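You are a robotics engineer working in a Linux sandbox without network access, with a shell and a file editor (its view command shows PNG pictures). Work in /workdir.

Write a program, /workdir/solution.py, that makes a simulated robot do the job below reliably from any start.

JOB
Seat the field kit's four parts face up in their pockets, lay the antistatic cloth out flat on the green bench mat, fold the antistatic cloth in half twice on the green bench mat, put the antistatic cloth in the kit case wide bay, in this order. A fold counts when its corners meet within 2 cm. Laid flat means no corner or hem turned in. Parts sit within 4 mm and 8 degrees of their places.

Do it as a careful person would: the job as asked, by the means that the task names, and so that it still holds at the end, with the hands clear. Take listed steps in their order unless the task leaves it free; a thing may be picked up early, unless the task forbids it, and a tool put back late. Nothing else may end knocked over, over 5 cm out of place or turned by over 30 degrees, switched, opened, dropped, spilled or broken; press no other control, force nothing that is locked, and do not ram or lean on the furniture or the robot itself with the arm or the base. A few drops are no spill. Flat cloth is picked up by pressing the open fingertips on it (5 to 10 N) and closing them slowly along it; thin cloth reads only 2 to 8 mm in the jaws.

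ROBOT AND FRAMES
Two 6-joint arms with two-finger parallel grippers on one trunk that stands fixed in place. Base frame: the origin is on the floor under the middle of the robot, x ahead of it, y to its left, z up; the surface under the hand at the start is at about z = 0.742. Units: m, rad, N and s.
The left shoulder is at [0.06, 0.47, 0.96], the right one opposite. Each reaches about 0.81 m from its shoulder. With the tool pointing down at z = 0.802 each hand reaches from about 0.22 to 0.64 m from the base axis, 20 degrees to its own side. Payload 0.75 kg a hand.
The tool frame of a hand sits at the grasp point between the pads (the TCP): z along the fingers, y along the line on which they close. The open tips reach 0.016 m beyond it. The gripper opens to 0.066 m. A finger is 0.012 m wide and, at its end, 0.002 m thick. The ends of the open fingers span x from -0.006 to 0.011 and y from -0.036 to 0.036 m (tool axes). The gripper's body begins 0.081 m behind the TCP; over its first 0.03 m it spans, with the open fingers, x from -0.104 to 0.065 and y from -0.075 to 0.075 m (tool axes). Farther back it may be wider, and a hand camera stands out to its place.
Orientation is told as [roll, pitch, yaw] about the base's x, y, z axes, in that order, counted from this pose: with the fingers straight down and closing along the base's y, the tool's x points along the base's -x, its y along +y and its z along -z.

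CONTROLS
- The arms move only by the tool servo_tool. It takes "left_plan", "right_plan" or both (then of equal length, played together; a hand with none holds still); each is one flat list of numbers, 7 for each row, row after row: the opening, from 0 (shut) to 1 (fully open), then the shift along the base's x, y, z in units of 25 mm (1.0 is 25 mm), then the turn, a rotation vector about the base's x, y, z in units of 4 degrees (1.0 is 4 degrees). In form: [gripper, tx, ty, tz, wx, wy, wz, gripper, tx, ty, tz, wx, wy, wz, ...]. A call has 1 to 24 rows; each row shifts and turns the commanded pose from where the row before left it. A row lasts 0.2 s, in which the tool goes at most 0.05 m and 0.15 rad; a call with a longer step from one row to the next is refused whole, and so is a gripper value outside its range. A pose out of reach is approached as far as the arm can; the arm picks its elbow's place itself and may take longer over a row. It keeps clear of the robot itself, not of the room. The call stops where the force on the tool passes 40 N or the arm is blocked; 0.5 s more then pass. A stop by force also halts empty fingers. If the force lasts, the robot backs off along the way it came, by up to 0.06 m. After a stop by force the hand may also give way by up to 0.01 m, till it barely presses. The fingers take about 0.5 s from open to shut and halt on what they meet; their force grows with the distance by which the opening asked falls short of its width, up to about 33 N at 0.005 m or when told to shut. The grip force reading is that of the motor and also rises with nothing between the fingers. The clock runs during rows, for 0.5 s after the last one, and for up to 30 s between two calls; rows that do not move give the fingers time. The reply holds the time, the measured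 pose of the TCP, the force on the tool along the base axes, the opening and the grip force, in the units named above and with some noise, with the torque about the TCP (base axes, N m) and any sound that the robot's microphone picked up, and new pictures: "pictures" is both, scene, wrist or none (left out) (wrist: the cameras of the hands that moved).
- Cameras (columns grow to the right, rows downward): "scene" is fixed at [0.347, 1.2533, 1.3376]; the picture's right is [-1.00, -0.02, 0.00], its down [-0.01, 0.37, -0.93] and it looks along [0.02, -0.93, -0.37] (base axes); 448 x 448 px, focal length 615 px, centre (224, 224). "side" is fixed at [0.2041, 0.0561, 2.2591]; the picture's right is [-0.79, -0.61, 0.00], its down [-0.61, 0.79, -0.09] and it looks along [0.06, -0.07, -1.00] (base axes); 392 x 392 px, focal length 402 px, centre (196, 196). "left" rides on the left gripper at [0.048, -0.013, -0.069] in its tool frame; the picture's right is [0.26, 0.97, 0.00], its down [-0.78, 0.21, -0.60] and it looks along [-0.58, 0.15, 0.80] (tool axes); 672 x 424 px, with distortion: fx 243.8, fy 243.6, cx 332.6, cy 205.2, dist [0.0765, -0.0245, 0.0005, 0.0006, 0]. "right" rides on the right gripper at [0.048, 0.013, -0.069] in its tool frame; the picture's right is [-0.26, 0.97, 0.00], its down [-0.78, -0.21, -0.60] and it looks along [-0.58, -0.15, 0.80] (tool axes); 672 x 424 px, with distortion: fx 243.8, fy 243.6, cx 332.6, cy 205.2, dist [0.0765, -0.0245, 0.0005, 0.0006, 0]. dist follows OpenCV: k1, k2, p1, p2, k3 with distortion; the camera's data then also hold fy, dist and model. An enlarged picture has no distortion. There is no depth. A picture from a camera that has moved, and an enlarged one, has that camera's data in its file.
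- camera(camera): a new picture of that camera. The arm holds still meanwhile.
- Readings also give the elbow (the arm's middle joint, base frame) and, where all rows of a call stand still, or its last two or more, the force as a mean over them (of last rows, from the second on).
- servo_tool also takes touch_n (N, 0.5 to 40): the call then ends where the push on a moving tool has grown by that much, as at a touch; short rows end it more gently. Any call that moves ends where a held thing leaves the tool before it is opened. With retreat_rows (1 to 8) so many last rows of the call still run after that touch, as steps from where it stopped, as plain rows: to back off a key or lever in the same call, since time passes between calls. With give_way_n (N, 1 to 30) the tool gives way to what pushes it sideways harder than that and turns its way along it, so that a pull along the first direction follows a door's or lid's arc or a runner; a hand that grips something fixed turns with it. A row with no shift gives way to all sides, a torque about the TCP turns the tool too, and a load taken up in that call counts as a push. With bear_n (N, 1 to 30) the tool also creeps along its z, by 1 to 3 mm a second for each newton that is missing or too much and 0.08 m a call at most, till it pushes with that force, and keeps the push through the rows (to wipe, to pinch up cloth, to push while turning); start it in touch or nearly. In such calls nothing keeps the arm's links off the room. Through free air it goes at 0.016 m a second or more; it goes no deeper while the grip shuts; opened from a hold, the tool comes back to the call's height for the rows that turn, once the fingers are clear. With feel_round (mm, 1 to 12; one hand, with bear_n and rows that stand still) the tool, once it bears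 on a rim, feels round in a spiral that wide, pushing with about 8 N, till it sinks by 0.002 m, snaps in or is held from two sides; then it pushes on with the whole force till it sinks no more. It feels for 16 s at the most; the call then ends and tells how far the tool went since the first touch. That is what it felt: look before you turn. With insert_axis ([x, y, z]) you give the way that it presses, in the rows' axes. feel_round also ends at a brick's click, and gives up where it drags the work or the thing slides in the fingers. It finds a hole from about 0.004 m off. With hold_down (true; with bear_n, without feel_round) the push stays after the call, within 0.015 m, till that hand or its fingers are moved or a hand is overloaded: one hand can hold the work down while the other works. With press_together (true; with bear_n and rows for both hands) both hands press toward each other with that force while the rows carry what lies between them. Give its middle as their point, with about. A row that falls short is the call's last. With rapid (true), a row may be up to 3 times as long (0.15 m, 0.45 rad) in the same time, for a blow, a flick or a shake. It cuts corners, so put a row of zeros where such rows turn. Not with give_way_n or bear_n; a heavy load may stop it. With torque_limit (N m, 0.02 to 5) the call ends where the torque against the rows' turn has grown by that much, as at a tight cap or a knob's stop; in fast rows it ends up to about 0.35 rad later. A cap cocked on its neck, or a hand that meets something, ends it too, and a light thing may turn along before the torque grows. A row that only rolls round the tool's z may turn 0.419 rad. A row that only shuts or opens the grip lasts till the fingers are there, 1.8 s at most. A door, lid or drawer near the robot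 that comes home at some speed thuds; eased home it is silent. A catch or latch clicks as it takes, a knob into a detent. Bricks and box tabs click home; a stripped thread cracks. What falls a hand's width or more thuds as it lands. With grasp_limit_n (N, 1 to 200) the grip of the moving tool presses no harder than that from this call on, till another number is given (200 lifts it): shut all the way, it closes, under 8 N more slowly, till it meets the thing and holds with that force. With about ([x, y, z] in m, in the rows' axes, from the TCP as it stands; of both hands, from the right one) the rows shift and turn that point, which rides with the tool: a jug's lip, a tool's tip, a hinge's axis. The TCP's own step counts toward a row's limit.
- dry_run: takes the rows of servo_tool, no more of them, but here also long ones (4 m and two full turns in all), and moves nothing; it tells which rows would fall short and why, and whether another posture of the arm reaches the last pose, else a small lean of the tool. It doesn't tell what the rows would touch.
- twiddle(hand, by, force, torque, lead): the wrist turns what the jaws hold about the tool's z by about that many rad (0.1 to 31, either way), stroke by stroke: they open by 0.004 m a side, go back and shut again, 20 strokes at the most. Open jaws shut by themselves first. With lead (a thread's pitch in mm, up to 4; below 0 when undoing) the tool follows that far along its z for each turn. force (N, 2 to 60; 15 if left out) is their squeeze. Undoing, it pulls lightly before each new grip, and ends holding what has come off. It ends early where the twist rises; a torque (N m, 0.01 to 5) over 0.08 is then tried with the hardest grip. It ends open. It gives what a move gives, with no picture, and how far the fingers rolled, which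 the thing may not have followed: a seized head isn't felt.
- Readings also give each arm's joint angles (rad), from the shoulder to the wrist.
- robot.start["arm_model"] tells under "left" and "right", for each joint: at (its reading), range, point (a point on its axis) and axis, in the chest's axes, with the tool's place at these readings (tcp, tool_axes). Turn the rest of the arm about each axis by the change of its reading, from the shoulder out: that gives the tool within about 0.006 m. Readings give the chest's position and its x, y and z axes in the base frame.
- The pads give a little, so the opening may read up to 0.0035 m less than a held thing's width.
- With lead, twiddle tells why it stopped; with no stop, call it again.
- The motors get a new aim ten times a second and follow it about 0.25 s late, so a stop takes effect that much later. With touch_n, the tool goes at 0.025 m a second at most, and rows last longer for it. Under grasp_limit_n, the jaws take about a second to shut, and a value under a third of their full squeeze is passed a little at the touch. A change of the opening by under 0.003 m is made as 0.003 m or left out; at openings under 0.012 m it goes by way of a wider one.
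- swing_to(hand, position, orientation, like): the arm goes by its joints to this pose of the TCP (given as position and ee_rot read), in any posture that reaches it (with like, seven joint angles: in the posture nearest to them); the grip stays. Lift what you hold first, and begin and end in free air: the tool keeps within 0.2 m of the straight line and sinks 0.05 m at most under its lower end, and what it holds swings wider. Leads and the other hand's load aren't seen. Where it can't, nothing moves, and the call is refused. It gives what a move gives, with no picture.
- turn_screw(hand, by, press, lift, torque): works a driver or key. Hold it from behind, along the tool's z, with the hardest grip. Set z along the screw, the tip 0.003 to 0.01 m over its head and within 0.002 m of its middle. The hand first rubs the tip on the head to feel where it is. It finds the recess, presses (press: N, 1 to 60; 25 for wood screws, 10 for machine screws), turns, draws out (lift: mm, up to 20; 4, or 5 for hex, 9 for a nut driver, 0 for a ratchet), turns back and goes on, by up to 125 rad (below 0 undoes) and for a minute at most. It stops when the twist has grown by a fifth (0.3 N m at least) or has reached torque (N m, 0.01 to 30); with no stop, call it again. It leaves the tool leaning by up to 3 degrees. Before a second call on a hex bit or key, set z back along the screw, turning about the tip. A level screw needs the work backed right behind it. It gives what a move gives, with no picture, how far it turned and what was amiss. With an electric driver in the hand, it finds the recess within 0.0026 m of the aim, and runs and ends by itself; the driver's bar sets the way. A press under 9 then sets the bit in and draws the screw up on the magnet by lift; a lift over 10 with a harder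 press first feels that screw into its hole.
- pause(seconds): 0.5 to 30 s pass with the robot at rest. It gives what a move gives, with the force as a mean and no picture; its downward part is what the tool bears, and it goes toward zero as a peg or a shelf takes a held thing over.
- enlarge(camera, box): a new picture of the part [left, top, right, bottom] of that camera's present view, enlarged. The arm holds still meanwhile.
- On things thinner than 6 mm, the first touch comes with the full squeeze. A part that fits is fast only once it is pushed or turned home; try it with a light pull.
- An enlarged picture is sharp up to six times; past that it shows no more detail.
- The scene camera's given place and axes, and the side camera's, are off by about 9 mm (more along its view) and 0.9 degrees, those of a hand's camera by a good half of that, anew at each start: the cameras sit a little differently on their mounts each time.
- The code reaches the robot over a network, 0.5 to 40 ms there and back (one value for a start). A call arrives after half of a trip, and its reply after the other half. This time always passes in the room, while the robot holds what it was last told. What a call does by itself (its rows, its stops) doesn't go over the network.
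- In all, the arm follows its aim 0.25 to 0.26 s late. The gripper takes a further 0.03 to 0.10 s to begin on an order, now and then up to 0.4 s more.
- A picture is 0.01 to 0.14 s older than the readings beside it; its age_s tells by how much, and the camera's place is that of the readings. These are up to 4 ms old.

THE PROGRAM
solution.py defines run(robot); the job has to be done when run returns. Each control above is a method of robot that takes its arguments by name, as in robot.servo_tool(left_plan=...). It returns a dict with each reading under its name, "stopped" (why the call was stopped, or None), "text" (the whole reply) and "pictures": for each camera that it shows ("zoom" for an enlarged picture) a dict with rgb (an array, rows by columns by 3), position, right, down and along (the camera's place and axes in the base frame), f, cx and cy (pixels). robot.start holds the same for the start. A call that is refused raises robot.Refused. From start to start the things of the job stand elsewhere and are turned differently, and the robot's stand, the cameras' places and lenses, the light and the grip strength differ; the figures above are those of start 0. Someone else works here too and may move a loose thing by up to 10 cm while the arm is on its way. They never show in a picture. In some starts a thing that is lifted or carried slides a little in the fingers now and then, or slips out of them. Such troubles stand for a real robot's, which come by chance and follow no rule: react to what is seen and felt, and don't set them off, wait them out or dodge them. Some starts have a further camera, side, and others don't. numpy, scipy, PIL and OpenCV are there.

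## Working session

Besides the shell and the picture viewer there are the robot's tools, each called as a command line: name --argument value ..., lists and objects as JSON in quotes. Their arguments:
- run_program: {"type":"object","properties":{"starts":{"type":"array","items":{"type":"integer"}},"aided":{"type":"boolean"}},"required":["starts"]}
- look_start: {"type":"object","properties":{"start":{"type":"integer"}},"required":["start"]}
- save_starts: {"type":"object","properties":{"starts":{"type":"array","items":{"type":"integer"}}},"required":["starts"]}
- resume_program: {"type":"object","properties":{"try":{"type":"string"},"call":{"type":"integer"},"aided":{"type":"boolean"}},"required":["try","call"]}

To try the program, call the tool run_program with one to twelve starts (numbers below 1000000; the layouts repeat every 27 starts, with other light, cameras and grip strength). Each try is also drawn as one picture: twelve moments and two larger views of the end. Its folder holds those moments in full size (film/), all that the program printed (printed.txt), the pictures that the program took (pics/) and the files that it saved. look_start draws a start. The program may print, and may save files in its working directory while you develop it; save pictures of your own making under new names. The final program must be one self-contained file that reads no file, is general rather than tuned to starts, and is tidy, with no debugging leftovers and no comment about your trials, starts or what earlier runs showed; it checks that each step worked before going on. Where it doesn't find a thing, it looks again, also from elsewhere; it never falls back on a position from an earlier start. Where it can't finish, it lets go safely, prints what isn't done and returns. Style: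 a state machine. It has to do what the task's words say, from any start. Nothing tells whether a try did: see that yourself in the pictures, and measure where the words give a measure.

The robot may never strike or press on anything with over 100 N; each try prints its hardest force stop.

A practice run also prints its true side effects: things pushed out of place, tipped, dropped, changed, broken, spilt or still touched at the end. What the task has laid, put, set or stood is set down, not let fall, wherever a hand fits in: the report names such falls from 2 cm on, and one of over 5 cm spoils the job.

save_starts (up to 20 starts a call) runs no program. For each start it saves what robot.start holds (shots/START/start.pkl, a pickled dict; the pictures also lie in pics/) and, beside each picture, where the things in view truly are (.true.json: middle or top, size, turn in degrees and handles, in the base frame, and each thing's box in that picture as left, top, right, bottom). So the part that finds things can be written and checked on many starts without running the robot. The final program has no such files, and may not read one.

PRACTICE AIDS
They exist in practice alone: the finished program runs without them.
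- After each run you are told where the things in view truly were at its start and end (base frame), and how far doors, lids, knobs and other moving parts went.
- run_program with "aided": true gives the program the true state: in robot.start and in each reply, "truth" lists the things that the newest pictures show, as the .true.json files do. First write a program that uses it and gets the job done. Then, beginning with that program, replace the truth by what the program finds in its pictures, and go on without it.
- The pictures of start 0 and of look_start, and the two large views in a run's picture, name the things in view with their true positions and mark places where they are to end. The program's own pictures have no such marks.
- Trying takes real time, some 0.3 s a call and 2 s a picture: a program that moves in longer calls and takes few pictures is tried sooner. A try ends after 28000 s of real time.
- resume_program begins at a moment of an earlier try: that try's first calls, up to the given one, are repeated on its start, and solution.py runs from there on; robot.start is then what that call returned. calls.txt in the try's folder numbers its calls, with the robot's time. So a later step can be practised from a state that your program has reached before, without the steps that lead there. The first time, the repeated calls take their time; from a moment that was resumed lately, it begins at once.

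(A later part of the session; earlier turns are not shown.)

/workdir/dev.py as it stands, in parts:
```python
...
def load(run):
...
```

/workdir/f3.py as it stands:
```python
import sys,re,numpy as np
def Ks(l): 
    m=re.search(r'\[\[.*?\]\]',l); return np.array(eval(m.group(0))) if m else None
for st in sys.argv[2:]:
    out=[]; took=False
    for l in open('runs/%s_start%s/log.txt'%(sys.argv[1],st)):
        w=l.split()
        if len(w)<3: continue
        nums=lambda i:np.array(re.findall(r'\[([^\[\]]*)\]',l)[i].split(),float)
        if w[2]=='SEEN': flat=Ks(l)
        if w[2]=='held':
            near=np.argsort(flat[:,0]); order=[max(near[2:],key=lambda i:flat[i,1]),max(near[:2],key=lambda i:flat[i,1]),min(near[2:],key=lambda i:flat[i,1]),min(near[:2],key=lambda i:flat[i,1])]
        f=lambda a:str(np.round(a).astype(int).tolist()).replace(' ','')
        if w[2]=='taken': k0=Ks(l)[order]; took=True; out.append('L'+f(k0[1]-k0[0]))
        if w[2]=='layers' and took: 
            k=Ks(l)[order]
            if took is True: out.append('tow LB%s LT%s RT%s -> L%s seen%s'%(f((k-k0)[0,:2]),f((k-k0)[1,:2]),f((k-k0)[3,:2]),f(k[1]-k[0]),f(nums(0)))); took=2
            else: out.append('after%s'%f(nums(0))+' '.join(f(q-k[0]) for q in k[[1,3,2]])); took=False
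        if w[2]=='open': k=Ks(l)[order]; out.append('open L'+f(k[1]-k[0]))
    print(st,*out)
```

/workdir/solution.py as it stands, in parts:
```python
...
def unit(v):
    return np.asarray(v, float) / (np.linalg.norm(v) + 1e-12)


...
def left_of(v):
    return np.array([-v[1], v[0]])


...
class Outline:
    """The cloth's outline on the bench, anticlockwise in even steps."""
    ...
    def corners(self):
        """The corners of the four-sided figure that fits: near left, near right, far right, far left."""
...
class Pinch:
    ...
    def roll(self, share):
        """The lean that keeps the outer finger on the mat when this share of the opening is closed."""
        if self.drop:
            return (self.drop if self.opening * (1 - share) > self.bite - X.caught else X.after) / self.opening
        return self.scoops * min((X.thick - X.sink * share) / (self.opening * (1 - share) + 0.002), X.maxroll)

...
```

```bash
cd /workdir && cat src/40_survey.py src/20_camera.py; cat fl.py; cat z2.py; cat fo.py
```

```text
# ---------------------------------------------------------------- calibration

BENCH_HEIGHT = 0.742
MAT_HALF = np.array([0.228, 0.218])
MAT_THICKNESS = 0.002
FINGER_EDGE = np.array([[-0.0067, 0.0, -0.004], [-0.0025, 0.0, 0.016], [0.0074, 0.0, 0.016],
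                        [0.0074, 0.0016, 0.016], [0.0109, 0.0125, -0.004]])
SIDES = np.array([[1.0, 0.0], [0.0, 1.0], [-1.0, 0.0], [0.0, -1.0]])
SURVEY_POSTURES = [(0.38, 0.1, 1.29, 0.0, -0.15), (0.50, 0.2, 1.21, -0.5, 0.0), (0.42, -0.25, 1.13, 0.5, 0.0),
                   (0.52, -0.3, 1.2, 0.2, -0.1), (0.55, -0.05, 1.12, -0.4, 0.4), (0.45, 0.15, 1.1, -0.9, 0.1)]


class Mat(Frame):
    """The bench mat: its place, the height of its top and its edges as seen from the robot."""

    def __init__(self, x, y, yaw, level):
        super().__init__(x, y, yaw)
        self.level, self.case = level, None
        (self.near, self.right), (self.far, self.left) = self.centre - MAT_HALF, self.centre + MAT_HALF


def find_camera_mount(arm, pictures):
    """Where the hand's camera sits, from the open fingers, which stay dark in all its pictures."""
    bright = np.median([picture["rgb"].max(-1) for picture in pictures], 0).astype(np.float32)
    view = View(pictures[0], *arm.told_mount)
    fingers = blobs(bright < (np.percentile(bright, 10) + np.median(bright[:120])) / 2, 3000)[:2]
    if len(fingers) < 2:
        raise Trouble("the fingers don't show in the %s camera" % arm.name)
    arm.fingers = grow(fingers[0] | fingers[1], 4)
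    fingers.sort(key=lambda mask: np.nonzero(mask)[1].mean())
    tips, edges, models = [], [], []
    for mask, side in zip(fingers, (-1, 1)):
        edge = outline(mask)
        tips.append(edge[np.argmax(edge @ (view.pixels([0, 0, 0.06]) - np.argwhere(mask).mean(0)[::-1]))])
        edge = edge[np.linalg.norm(edge - tips[-1], axis=1) < 50]
        edges.append(sharpen(bright, edge, outward(mask, edge), 3.0))
        models.append((FINGER_EDGE + [0, arm.gap / 2, 0]) * [1, side, 1])

    def tip_errors(shift):
        return (view.pixels(np.array([model[2] for model in models]) - shift) - tips).ravel()

    def edge_errors(shift):
        return np.concatenate([distance_to_path(edge, view.pixels(model - shift)) for edge, model in zip(edges, models)])

    rough = least_squares(tip_errors, np.zeros(3), x_scale=0.001)
    fine = least_squares(edge_errors, rough.x, x_scale=0.001, loss="soft_l1")
    if np.median(fine.fun) > 1.5:
        raise Trouble("the fingers' outline in the %s camera isn't clear" % arm.name)
    return arm.told_mount[0] + fine.x


def calibrate(pictures, height):
    """Fits both arms' joint offsets and the mat's place to the mat's border in all pictures."""
    arms = list(pictures)
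    seats, sightings = {}, []
    for arm in arms:
        arm.gains = white_balance([picture["rgb"].astype(np.float32) for picture in pictures[arm]])
        seats[arm] = find_camera_mount(arm, pictures[arm])
        for picture in pictures[arm]:
            view = arm.view(picture)
            points, along = mat_border(view)
            ground = view.on_level(points, height)
            tangent = (view.on_level(points + along, height) - ground)[:, :2]
            sightings.append((arm, arm.joints_at(picture), view.rays(points), ground[:, :2],
                              np.arctan2(tangent[:, 1], tangent[:, 0])))
    ground, angles = np.vstack([s[3] for s in sightings]), np.concatenate([s[4] for s in sightings])
    if len(ground) < 200:
        raise Trouble("too little of the mat's border is seen")
    yaw = np.angle(np.exp(4j * angles).sum()) / 4
    centre = np.percentile(ground, [5, 95], axis=0).mean(0)
    sides = [np.round((s[4] - yaw) / (np.pi / 2) + 1).astype(int) % 4 for s in sightings]
    first = np.r_[centre, yaw, height, MAT_HALF, np.zeros(18)]
    spread = np.r_[1.0, 1.0, 1.0, 0.004, 0.001, 0.001, np.tile([0.02, 0.015, 0.02, 0.05, 0.04, 0.06] + [0.008] * 3, 2)]

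    def apply(numbers):
        for arm, own in zip(arms, numbers[6:].reshape(2, 9)):
            arm.offsets, twist = own[:6].copy(), turn(own[6:])
            arm.mount = arm.TIP + twist @ (seats[arm] - arm.TIP), twist @ arm.told_mount[1]

    def errors(numbers):
        apply(numbers)
        mat, found = Frame(*numbers[:3]), []
        for (arm, joints, rays, _, _), side in zip(sightings, sides):
            eye, axes = arm.eye(joints)
            points = meet_level(eye, rays @ axes.T, numbers[3])
            beyond = (mat.to_local(points)[:, :2] * SIDES[side]).sum(1) - numbers[4:6][side % 2]
            found.append(beyond * 240 / np.linalg.norm(points - eye, axis=1))
        return np.concatenate(found)

    numbers = first
    for scale in (20.0, 4.0, 1.0):
        def weighed(x):
            found = errors(x)
            return np.r_[np.sign(found) * scale * np.sqrt(np.log1p((found / scale) ** 2)), 3 * (x - first) / spread]
        numbers = least_squares(weighed, numbers, x_scale=np.minimum(spread, 0.02), max_nfev=15).x
    found = abs(errors(numbers))
    if np.mean(found < 2.0) < 0.7:
        raise Trouble("the pictures of the mat don't agree")
    return Mat(*numbers[:4])


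def parked(arm):
    return np.array([0.27, 0.5 * arm.side, 1.05]), tool_axes(0.0)


def hanging_from(wrist, axes, arm):
    """The pose whose wrist is at the given point."""
    return wrist + axes[:, 2] * (arm.kin.hand + TIP_LENGTH), axes


def survey(rig, nudge=0.0):
    """Views the mat from several postures of each arm and calibrates on it."""
    border = []
    for arm in rig.arms:
        view = rig.look(arm)
        border.append(view.on_level(mat_border(view)[0], BENCH_HEIGHT)[:, :2])
    border = np.vstack(border)
    centre = np.percentile(border, [5, 95], axis=0).mean(0) if len(border) > 20 else np.array([0.5, 0.0])
    pictures = {}
    for arm, other in (rig.arms[::-1], rig.arms):
        pictures[arm], paths = [], {other: [parked(other)]}
        arm.opening = FULL_OPENING
        for radius, swing, height, twist, tilt in SURVEY_POSTURES:
            bearing = arm.bearing(centre) - arm.side * (swing + nudge)
            wrist = at(arm.kin.shoulder[:2] + radius * direction(bearing), height)
            yaw = (heading(centre - wrist[:2]) + bearing) / 2 - arm.side * twist
            rig.move({**paths, arm: [hanging_from(wrist, tool_axes(yaw, tilt), arm)]})
            pictures[arm].append(rig.picture(arm))
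            paths = {}
    return calibrate(pictures, BENCH_HEIGHT)


# ---------------------------------------------------------------- pictures

MAT_TINT = np.array([-0.38, -0.14])


class View:
    """A picture with its lens and the place it was taken from."""

    def __init__(self, picture, position, axes):
        self.rgb = np.asarray(picture["rgb"], np.float32)
        self.position, self.axes = position, axes
        self.focal = np.array([picture["f"], picture.get("fy", picture["f"])])
        self.centre = np.array([picture["cx"], picture["cy"]]) - 0.5
        self.hidden = None
        self.lens = np.array(picture.get("dist", np.zeros(5)), float)

    def _distortion(self, x, y):
        k1, k2, p1, p2, k3 = self.lens
        r2 = np.minimum(x * x + y * y, 3.0)
        return (1 + r2 * (k1 + r2 * (k2 + r2 * k3)),
                2 * p1 * x * y + p2 * (r2 + 2 * x * x), 2 * p2 * x * y + p1 * (r2 + 2 * y * y))

    def pixels(self, points):
        local = (np.asarray(points, float) - self.position) @ self.axes
        depth = np.maximum(local[..., 2], 1e-3)
        x, y = local[..., 0] / depth, local[..., 1] / depth
        scale, dx, dy = self._distortion(x, y)
        return np.stack([x * scale + dx, y * scale + dy], -1) * self.focal + self.centre

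    def rays(self, pixels):
        """Lines of sight in the camera's own axes."""
        seen = (np.asarray(pixels, float) - self.centre) / self.focal
        x, y = seen[..., 0], seen[..., 1]
        for _ in range(10):
            scale, dx, dy = self._distortion(x, y)
            x, y = (seen[..., 0] - dx) / scale, (seen[..., 1] - dy) / scale
        return np.stack([x, y, np.ones_like(x)], -1)

    def on_level(self, pixels, z):
        return meet_level(self.position, self.rays(pixels) @ self.axes.T, z)

    def inside(self, pixels, margin=0):
        rows, columns = self.rgb.shape[:2]
        return np.all((pixels >= margin) & (pixels <= np.array([columns, rows]) - 1 - margin), -1)

    def colours(self, points):
        """The colours at a grid of points, and which of the points the picture shows at all."""
        pixels = self.pixels(points).astype(np.float32)
        shown = self.inside(pixels, 1) & ((points - self.position) @ self.axes[:, 2] > 0.02)
        if self.hidden is not None:
            shown &= cv2.remap(self.hidden.astype(np.uint8), pixels, None, cv2.INTER_NEAREST) == 0
        return cv2.remap(self.rgb, pixels, None, cv2.INTER_LINEAR), shown


def meet_level(origin, rays, z):
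    return origin + rays * ((z - origin[2]) / np.minimum(rays[..., 2], -0.05))[..., None]


def sample(image, pixels):
    return map_coordinates(image, [pixels[..., 1], pixels[..., 0]], order=1, mode="nearest")


def smooth(image, sigma):
    return cv2.GaussianBlur(np.asarray(image, np.float32), (0, 0), sigma)


def disc(radius):
    return cv2.getStructuringElement(cv2.MORPH_ELLIPSE, (2 * radius + 1, 2 * radius + 1))


def grow(mask, radius):
    return cv2.dilate(mask.astype(np.uint8), disc(radius)) > 0


def shrink(mask, radius):
    return cv2.erode(mask.astype(np.uint8), disc(radius)) > 0


def blobs(mask, least_area):
    """The connected patches of a mask, largest first."""
    _, labels, stats, _ = cv2.connectedComponentsWithStats(mask.astype(np.uint8))
    order = 1 + np.argsort(-stats[1:, cv2.CC_STAT_AREA])
    return [labels == i for i in order if stats[i, cv2.CC_STAT_AREA] >= least_area]


def outline(mask):
    contours, _ = cv2.findContours(mask.astype(np.uint8), cv2.RETR_EXTERNAL, cv2.CHAIN_APPROX_NONE)
    return max(contours, key=len)[:, 0].astype(float)


def outward(mask, points):
    down, right = np.gradient(smooth(mask, 2.0))
    normals = -np.stack([sample(right, points), sample(down, points)], -1)
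    return normals / (np.linalg.norm(normals, axis=-1, keepdims=True) + 1e-9)


def sharpen(signal, points, normals, span=4.0):
    """Moves edge points along their normals to where the signal is half way through its step."""
    steps = np.arange(-span, span + 0.1, 0.5)
    values = sample(signal, points[:, None] + normals[:, None] * steps[:, None])
    share = np.clip((values - values[:, -1:]) / (values[:, :1] - values[:, -1:] + 1e-6), 0, 1)
    return points + normals * (steps[0] + (share.sum(1) - 0.5) * 0.5)[:, None]


def tints(rgb):
    """Log red and blue over green, and brightness."""
    rgb = smooth(rgb, 0.7) + 3
    return np.log(rgb[..., 0] / rgb[..., 1]), np.log(rgb[..., 2] / rgb[..., 1]), rgb.max(-1)


def mat_mask(rgb):
    red, blue, bright = tints(rgb)
    return (red < -0.17) & (red > -0.75) & (blue > red + 0.03) & (blue < 0.12) & (bright > 55)


def white_balance(pictures):
    """Channel gains that give the mat its usual tint."""
    colours = np.vstack([rgb[shrink(mat_mask(rgb), 4)] for rgb in pictures]) + 3
    if len(colours) < 2000:
        return np.ones(3, np.float32)
    red, blue = np.exp(MAT_TINT - np.median(np.log(colours[:, [0, 2]] / colours[:, [1]]), 0))
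    return np.array([red, 1, blue], np.float32)


def mat_border(view):
    """Pixels where the mat meets the wood, and a second pixel a little outside each."""
    patches = blobs(grow(shrink(mat_mask(view.rgb), 1), 1), 1500)
    if not patches:
        return np.zeros((0, 2)), np.zeros((0, 2))
    points = np.vstack([outline(patch)[::5] for patch in patches])
    normals = outward(np.any(patches, 0), points)
    red, blue, bright = tints(view.rgb)
    beyond = points + 6 * normals
    wood = ((abs(sample(red, beyond) - 0.13) < 0.13) & (abs(sample(blue, beyond) + 0.28) < 0.2)
            & (sample(bright, beyond) > 75) & view.inside(points, 8))
    points, normals = points[wood], normals[wood]
    points = sharpen(smooth(view.rgb[..., 1] - view.rgb[..., 0], 0.7), points + normals, normals, 5.0)
    return points, np.stack([-normals[:, 1], normals[:, 0]], -1)


def distance_to_path(points, path):
    start, step = path[:-1], np.diff(path, axis=0)
    share = np.clip(((points[:, None] - start) * step).sum(-1) / ((step * step).sum(-1) + 1e-12), 0, 1)
    return np.linalg.norm(points[:, None] - start - share[..., None] * step, axis=-1).min(1)


class Chart:
    """A grid on a level plane: rows run along the base's x, columns along its y."""

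    def __init__(self, low, high, z, step):
        self.low, self.z, self.step = np.array(low, float), z, step
        x, y = np.meshgrid(np.arange(low[0], high[0], step), np.arange(low[1], high[1], step), indexing="ij")
        self.points = np.stack([x, y, np.full_like(x, z)], -1)

    def draw(self, view):
        """The view as seen from straight above, and where it shows the plane at all."""
        return view.colours(self.points)

    def places(self, cells):
        return self.low + np.asarray(cells, float)[..., ::-1] * self.step

    def cells(self, places):
        return ((np.asarray(places, float)[..., :2] - self.low) / self.step)[..., ::-1]
from dev import *
import re,glob,solution as S
from solution import *
out=[]
for d in sorted(glob.glob('runs/07[025]_start*')):
    run=d[5:]; T=open(d+'/log.txt').read(); hits=re.findall(r'(\d+) t\d+ SEEN \d+ \w+ (0\.9\d|1\.0\d) (\S+) (\[\[.*?\]\])',T)
    if not hits: continue
    L,rig,V,extra=load(run); mat=Mat(*extra['mat'])
    for call,cov,op,K in hits:
        cams=[(kw['camera'],r) for n,kw,r in L[:int(call)+1] if n=='camera'][-3:]; views=[]
        for c,r in cams:
            a=rig.left if c=='left' else rig.right; a.gap=0.066; p=dict(r['pictures'][c]); 
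            if p['rgb'].ndim<3: p['rgb']=cv2.imdecode(p['rgb'],1)
            views.append(a.view(p))
        chart,cloth,_=chart_cloth(views,mat); sh=Outline(chart.places(outline(blobs(cloth,3000)[0])))
        out.append((run,int(call),sh.points,np.array(eval(K)),float(op),S.W.im.copy(),chart.cells(sh.corners())))
pickle.dump(out,open('flats.pkl','wb')); print(len(out))
from dev import *
import re
# z2.py COLS WIDTH SEL RUN... : chosen enlargements (SEL = comma list of indices among enlargements / 'T' = right picture after take)
ims=[]; w=int(sys.argv[2])
for sel in sys.argv[3].split(','):
  for run in sys.argv[4:]:
    L,extra=pickle.load(open('runs/%s/log.pkl'%run,'rb'))
    if sel=='T':
        t=int(re.search(r'(\d+) t\d+ taken',open('runs/%s/log.txt'%run).read()).group(1)); r=[r for n,kw,r in L[:t+1] if n=='camera' and kw['camera']=='right'][-1]
        im=cv2.imdecode(r['pictures']['right']['rgb'],1)[110:290,200:477][::-1,::-1]
    else:
        n,kw,r=[x for x in L if x[0]=='enlarge' and (sel!='L' or x[1]['camera']=='left')][int(sel.replace('L','0'))]
        im=cv2.imdecode(r['pictures']['zoom']['rgb'],1); im=im[im.shape[0]//7:-im.shape[0]//5] if kw['camera']=='scene' else im[::-1,::-1]
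    ims.append(cv2.resize(np.float32(im),(w,int(w*0.65)),interpolation=cv2.INTER_AREA))
show(ims,int(sys.argv[1]))
import sys,re,glob,numpy as np
# fo.py RUN starts... : compact fold report; corners ordered L1 L2 (left bottom, top) L4 L3 (right bottom, top)
def Ks(l): 
    m=re.search(r'\[\[.*?\]\]',l); return np.array(eval(m.group(0))) if m else None
for st in sys.argv[2:]:
    print('==',st); order=None
    for l in open('runs/%s_start%s/log.txt'%(sys.argv[1],st)):
        w=l.split()
        if len(w)<3: continue
        nums=lambda i:np.array(re.findall(r'\[([^\[\]]*)\]',l)[i].split(),float)
        if w[2]=='SEEN': flat=Ks(l)
        if w[2]=='held':
            near=np.argsort(flat[:,0]); order=[max(near[2:],key=lambda i:flat[i,1]),max(near[:2],key=lambda i:flat[i,1]),min(near[2:],key=lambda i:flat[i,1]),min(near[:2],key=lambda i:flat[i,1])]
            print('flat z',flat[order,2],'held',re.sub(r'\s+','',''.join(re.findall(r'array\((.*?)\)',l))))
        def pair(k): k=k[order]; return 'L%s z%d,%d R%s z%d,%d'%(((k[1]-k[0])*[1,-1,0])[:2].tolist(),k[0,2],k[1,2],(k[3]-k[2])[:2].tolist(),k[2,2],k[3,2])
        def rel(k): k=k[order]; return ' '.join(str((q-k[0]*[1,1,0]).tolist()).replace(' ','') for q in k[[1,3,2]])
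        if w[2]=='layers':
            a=nums(0); s='%s[%.0f,%.0f]'%(w[3][0],a[2]-a[0],a[3]-a[1])
            if w[3]=='left': first=s
            else: print('  see',first,s,'true',pair(Ks(l)).replace(', ',','))
        if w[2]=='rub': print('    rub',w[3][0],nums(0).round().astype(int),nums(1)[:2].round().astype(int),'dz%.0f'%nums(3)[2],end='' if w[3]=='left' else '\n')
        if w[2]=='overhang': print('  over',w[3][:5])
        if w[2]=='taken': k=Ks(l)[order]; print('  taken',(k[3]-k[2]).tolist(),'z',k[2,2],end='')
        if w[2] in('open',) or w[2:4] in(['RES','F2'],['RES','BR'],['RES','ST']): print(' ',w[2] if w[2]!='RES' else w[3],rel(Ks(l)),end='\n' if w[2]=='RES' else '')
```

```bash
cd /workdir && python f3.py 075 3 20 12 6 9 2>&1 | cut -c1-260; python fo.py 075 3 20 | cut -c1-200
```

```text
3 L[-10,-4,-3] tow LB[-6,-13] LT[-16,-22] RT[-10,-24] -> L[-20,-13,-2] seen[-10,-8,-10,0] open L[-21,-13,-1] after[-4,-5,8,12][-21,-13,-2] [-4,3,3] [-13,-17,7]
20 L[-7,-2,0] tow LB[-18,-63] LT[-32,-72] RT[-17,-73] -> L[-21,-11,-7] seen[-11,-8,-11,1] open L[-19,-12,-4] after[0,-4,3,0][-19,-12,-3] [-15,-4,8] [-19,-21,6]
12 L[2,0,1] tow LB[-30,-82] LT[-30,-82] RT[-33,-90] -> L[2,0,1] seen[0,-7,5,-7] open L[1,0,2] after[-2,-1,2,6][1,0,2] [8,6,1] [5,-7,12]
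6 L[0,-3,2] tow LB[-35,-125] LT[-37,-127] RT[-44,-130] -> L[-2,-5,1] seen[9,-5,14,-2] open L[-2,-4,1] after[-8,-1,-8,11][-2,-4,1] [-1,-4,4] [-10,-13,9]
9 L[3,4,3] tow LB[-28,-70] LT[-30,-75] RT[-32,-78] -> L[1,-1,3] seen[1,-5,4,-5] open L[0,0,2] after[-2,0,2,9][0,0,2] [2,-2,4] [6,-9,17]
== 3
flat z [1 1 1 1] held [-0.0027,-0.0163][-0.0055,0.0162]
  see l[0,4] r[25,0] true L[14,5] z4,4 R[28,-6] z1,5
    rub l [10 -1] [8 0] dz-12  see l[16,0] r[28,3] true L[10,1] z4,4 R[30,0] z1,5
    rub l [-9  0] [-9  0] dz-13    rub r [-23  -1] [-24  -1] dz-14
  see l[0,0] r[6,4] true L[-7,3] z4,3 R[5,0] z1,3
  over 0.004
  taken [16, -3, 21] z 19  open [-21,-13,4] [-5,3,9] [-14,-19,16]  F2 [-21,-13,1] [-4,3,6] [-13,-17,10]
  BR [20,-16,1] [-1,-3,6] [22,-6,9]
== 20
flat z [1 1 2 1] held [-0.0025,-0.0137][-0.0007,0.0192]
  see l[16,0] r[15,0] true L[10,-4] z12,4 R[17,2] z4,1
    rub l [-11   3] [-12   4] dz-12    rub r [-10   1] [-11   1] dz-14
  see l[4,0] r[0,0] true L[-3,-3] z6,10 R[3,2] z-1,1
  over 0.015
  taken [4, -2, 12] z 30  open [-19,-12,1] [-15,-4,13] [-18,-21,12]  F2 [-19,-12,1] [-15,-4,12] [-19,-21,10]
  BR [18,-16,1] [11,-12,15] [28,-12,10]
  ST [15,-13,3] [7,-8,14] [27,-13,12]
```

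```bash
cd /workdir && cp -r src src_ctx13 && cat dev.py | head -50; cat > ft.py <<'E'
from dev import *
from solution import *
F=pickle.load(open('flats.pkl','rb'))
rows=[]
for run,call,pts,K,op,im,cells in F:
    sh=Outline(pts); c=sh.corners(); sides=np.linalg.norm(c-np.roll(c,1,0),axis=1)
    miss=np.array([np.linalg.norm(sh.points-q,axis=1).min() for q in c])
    if not(sh.cover>0.933 and sides.min()>0.322 and miss.max()<0.021): continue
    k=K[:,:2]/1e3; idx=[np.argmin(np.linalg.norm(k-q,axis=1)) for q in c]
    # true square fit
    d=k[idx]-c; d-=np.median(d,0); inw=np.array([unit(c.mean(0)-q) for q in c]); tin=(d*inw).sum(1)
    dev=[]
    for i,q in enumerate(c):
        w=[]
        for o in (c[i-1],c[(i+1)%4]):
            u=unit(o-q); n=left_of(u); n*=np.sign(n@(c.mean(0)-q)); a=(sh.points-q)@u; b=(sh.points-q)@n
            m=(a>0.02)&(a<0.1)&(b<a)&(b<0.04); w.append(b[m].max() if m.any() else 0.04)
        dev.append(max(w))
    rows.append((run[:3]+'_'+run[9:],call,sh.cover,sides.min()*1e3,miss*1e3,np.array(dev)*1e3,tin*1e3,K[idx,2],op))
for r in rows:
    if r[4].max()>9 or r[5].max()>6 or r[6].max()>9 or r[7].max()>9: print(r[0],r[1],'%.3f %d'%r[2:4],'miss',r[4].round().astype(int),'dev',r[5].round().astype(int),'in',r[6].round().astype(int),'z',r[7],r[8])
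print(len(rows))
E
python ft.py
```

```text
import glob,pickle,sys
exec([l for l in open('/workdir/src/dev_draw.py') if l.startswith('class X')][0])
def log(*a): pass
class W: pass
exec(''.join(open(f).read() for f in sorted(glob.glob('/workdir/src/[0-9]*.py'))))
np.set_printoptions(suppress=True,precision=4,linewidth=170)
class FakeRobot:
    def __init__(s,start): s.start=start
def load(run):
    L,extra=pickle.load(open(glob.glob(f'/workdir/runs/{run}')[0]+'/log.pkl','rb'))
    for n,kw,r in L:
        for p in r['pictures'].values(): p['rgb']=cv2.imdecode(p['rgb'],1)
    st=L[0][2]
    if 'arm_model' not in st or 'left' not in st['pictures'] or 'right' not in st['pictures']: st=pickle.load(open('/workdir/shots/%s/start.pkl'%run.split('start')[1],'rb'))
    rig=Rig(FakeRobot(st))
    for a in rig.arms:
        if extra and a.name in extra: a.offsets,a.mount,a.gains=extra[a.name][:3]; a.fingers=(list(extra[a.name])+[None])[3]
    V={}
    for i,(n,kw,r) in enumerate(L):
        if 'left_position' in r: [a.read(r) for a in rig.arms]
        if n in('camera','enlarge') and kw['camera'] in('left','right'):
            a=getattr(rig,kw['camera']); V[i]=a.view(list(r['pictures'].values())[0]); V[i].pose=a.pose(); V[i].gap=a.gap; V[i].arm=a.name; V[i].truth={t['name']:t for t in r.get('truth') or []}
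    return L,rig,V,extra
def ortho(v,x0,x1,y0,y1,z,res):
    X,Y=np.meshgrid(np.arange(x1,x0,-res),np.arange(y1,y0,-res),indexing='ij')
    px=v.pixels(np.stack([X,Y,np.full_like(X,z)],-1)).astype(np.float32)
    return np.clip(cv2.remap(v.rgb,px[...,0],px[...,1],cv2.INTER_CUBIC),0,255).astype(np.uint8)
def show(ims,cols,out='/workdir/v/a.png',sc=1):
    h=max(i.shape[0] for i in ims); w=max(i.shape[1] for i in ims)
    ims=[cv2.copyMakeBorder(np.clip(i,0,255).astype(np.uint8),0,h-i.shape[0]+2,0,w-i.shape[1]+2,0) for i in ims]
    while len(ims)%cols: ims.append(np.zeros_like(ims[0]))
    m=np.vstack([np.hstack(ims[r:r+cols]) for r in range(0,len(ims),cols)])[:,:,::-1]
    cv2.imwrite(out,m if sc==1 else cv2.resize(m,None,fx=sc,fy=sc,interpolation=cv2.INTER_AREA))

def calls(L,rig,ids,arms=('left','right')):
    for i in ids:
        n,kw,r=L[i]
        if 'left_position' not in r: print(i,n); continue
        for a in rig.arms:
            if a.name in arms:
                a.read(r); p,ax=a.pose(); plan=kw.get(a.name+'_plan')
                print(i,n[:5],a.name[0],'rows',len(plan)//7 if plan else 0,'tip',p,'tilt %.2f'%np.arccos(-ax[2,2]),'q',a.joints[:3].round(2),'F',np.array(r[a.name+'_force']),'gap',a.gap,{k:v for k,v in kw.items() if 'plan' not in k},(r['stopped'] or '')[:30])
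070_11 322 0.962 335 miss [8 5 3 4] dev [2 2 2 1] in [-1 -1  5 -3] z [14  1 11  1] 0.97
070_12 175 0.983 340 miss [7 3 9 6] dev [2 2 1 2] in [ 1 -2 15 -1] z [ 7  1 17  1] 1.0
070_15 299 0.935 326 miss [ 3  6  4 10] dev [4 1 1 4] in [-3  5 -6 13] z [ 1  1  1 18] 0.97
070_15 334 0.936 324 miss [16  5 11  3] dev [8 2 4 1] in [21 -4 21 -4] z [ 1  3 15  1] 0.97
070_15 367 0.948 333 miss [15 17  5 12] dev [7 9 2 7] in [ 8 12  7 23] z [ 1  1  1 12] 0.99
070_15 490 0.951 331 miss [ 6 17  6 15] dev [2 8 7 5] in [ 5 17  7 17] z [ 5 18 22  1] 0.98
070_16 336 0.972 337 miss [ 6  5 13  4] dev [2 1 6 1] in [ 1  0 14  4] z [ 1  1 14 17] 1.0
070_17 200 0.962 331 miss [ 8  5  5 13] dev [11  2  1  5] in [-3 -2  1 27] z [ 6  1  1 20] 0.98
070_19 179 0.968 337 miss [ 3  6  7 15] dev [1 1 4 6] in [-2  3  3  9] z [ 1  1 14 10] 0.98
070_19 367 0.959 330 miss [18  6 11  3] dev [6 2 4 1] in [15 -2 10 -2] z [ 1  4 12  4] 0.99
070_19 424 0.956 331 miss [ 5 13  4 15] dev [1 6 1 1] in [-4 12 -4 20] z [ 2  1  1 18] 0.98
070_19 462 0.965 337 miss [19  5  9  3] dev [6 2 1 1] in [19 -4 12 -4] z [ 1  1 15  2] 0.99
070_19 495 0.961 332 miss [ 4 10  5 17] dev [1 4 2 3] in [ 1 10  1 24] z [ 3  1 15 15] 0.98
070_2 162 0.976 335 miss [14  5 10  5] dev [10  2  3  2] in [12 -1  5 -1] z [1 1 1 2] 0.99
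070_2 194 0.980 338 miss [16  6  3 15] dev [ 6  2  0 10] in [14  3  3 29] z [ 1  5  2 22] 0.99
070_3 445 0.946 323 miss [ 8 12  6  7] dev [2 8 3 1] in [ 2  6  3 12] z [ 1 12  6  8] 0.96
070_3 501 0.936 322 miss [ 5 18  7 10] dev [7 8 3 2] in [-4 14 -4 14] z [ 1 19  5  8] 0.95
070_8 364 0.977 340 miss [10 10  5 18] dev [6 4 2 7] in [ 4  6  7 12] z [ 3  1 15  1] 0.98
070_8 437 0.978 336 miss [11  6  9 20] dev [5 3 5 9] in [ 6  9  9 20] z [12  3 16  1] 0.98
070_8 475 0.956 329 miss [ 4  7 10 18] dev [4 3 6 7] in [ 0  5  8 15] z [ 9  1 15  1] 0.96
072_1 253 0.978 337 miss [5 4 4 3] dev [1 2 1 3] in [ 2  2  1 -4] z [ 7  1  8 10] 0.99
072_11 237 0.961 333 miss [14  9  8  4] dev [9 1 1 1] in [4 4 4 0] z [ 1 12  4  1] 0.98
072_15 501 0.960 336 miss [ 6 21  2  5] dev [ 2 10  1  1] in [-2 29 -4 12] z [ 8  1  1 19] 1.0
072_19 377 0.966 335 miss [ 4 14  5  1] dev [2 4 3 1] in [-2 13  0  2] z [ 1 19 12  9] 0.99
072_20 227 0.962 332 miss [4 6 6 1] dev [1 2 3 1] in [-1  0  1 -2] z [ 1 10  1  5] 0.99
072_3 320 0.952 333 miss [15  7  6  6] dev [7 2 2 4] in [ 7 -1  5  2] z [1 7 4 1] 0.97
072_3 355 0.974 337 miss [5 5 9 5] dev [2 1 3 2] in [ 0 -1  8 -2] z [8 1 7 2] 0.99
072_4 164 0.966 331 miss [5 7 6 1] dev [5 3 2 0] in [0 0 1 0] z [ 9  1  1 13] 0.99
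072_4 199 0.967 336 miss [6 3 5 3] dev [5 1 1 1] in [ 0 -1 -1 -2] z [ 8  1  1 12] 0.99
072_5 490 0.954 333 miss [ 5 11  2 13] dev [2 6 0 8] in [-4  2  0 15] z [2 1 7 1] 0.98
072_8 264 0.967 335 miss [12  8  4 20] dev [ 3  2  1 10] in [ 1  9 -1 46] z [-1  1  1  9] 0.98
072_8 520 0.961 323 miss [15  7  4  1] dev [5 3 3 2] in [21  0 30  0] z [ 1  2 21  7] 0.97
072_9 263 0.971 339 miss [9 5 3 4] dev [3 1 1 2] in [0 0 2 8] z [ 0  1  1 16] 0.99
072_9 299 0.984 340 miss [8 2 4 4] dev [4 0 0 0] in [ 0 -1  2  4] z [ 1  5  1 10] 0.99
075_1 195 0.980 339 miss [4 7 4 2] dev [0 3 1 1] in [ 1  8 -2  7] z [ 1  1  5 20] 0.99
075_11 319 0.965 335 miss [5 6 8 3] dev [5 3 4 1] in [-1  0  4 -1] z [10  7  1 13] 0.99
075_16 211 0.974 336 miss [13  4  4  1] dev [7 2 1 1] in [ 4 -1 11 -6] z [14  3 16  1] 0.98
075_17 346 0.951 329 miss [8 1 7 1] dev [3 1 3 3] in [ 1 -2  9 -2] z [ 1  3 15  6] 0.97
075_19 199 0.958 331 miss [11  8  6  5] dev [6 3 2 1] in [11  0  1  0] z [ 1  1  1 11] 0.98
075_20 372 0.955 327 miss [ 6  5  1 19] dev [ 3  2  1 14] in [-3  1 -1 45] z [ 1  1  4 11] 0.97
075_20 408 0.943 326 miss [ 3  5  5 17] dev [3 0 1 4] in [-8  3 -3 22] z [1 1 4 1] 0.96
075_20 481 0.966 335 miss [3 4 1 9] dev [1 1 1 1] in [-6  1 -2 10] z [1 1 2 1] 0.98
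075_3 193 0.940 324 miss [ 7 12  6  1] dev [3 7 4 1] in [-1  1  0  1] z [1 1 1 6] 0.96
075_3 270 0.953 326 miss [2 7 6 3] dev [5 3 2 1] in [-7  3 -1  1] z [ 1 14  1  5] 0.98
075_3 303 0.950 324 miss [ 6 10  6  8] dev [5 6 4 4] in [ 0  7  0 -3] z [ 4  1  1 20] 0.96
075_6 122 0.950 330 miss [5 8 1 9] dev [11  4  0  4] in [-9  1 -1  1] z [1 1 2 1] 0.98
075_8 481 0.956 330 miss [12  6 14  7] dev [7 5 7 3] in [11  1 24  1] z [7 4 7 1] 0.97
075_9 118 0.971 337 miss [ 7 15  2  3] dev [ 2 11  0  2] in [ 0  7  4 -2] z [ 2  2 15  1] 0.98
61
```

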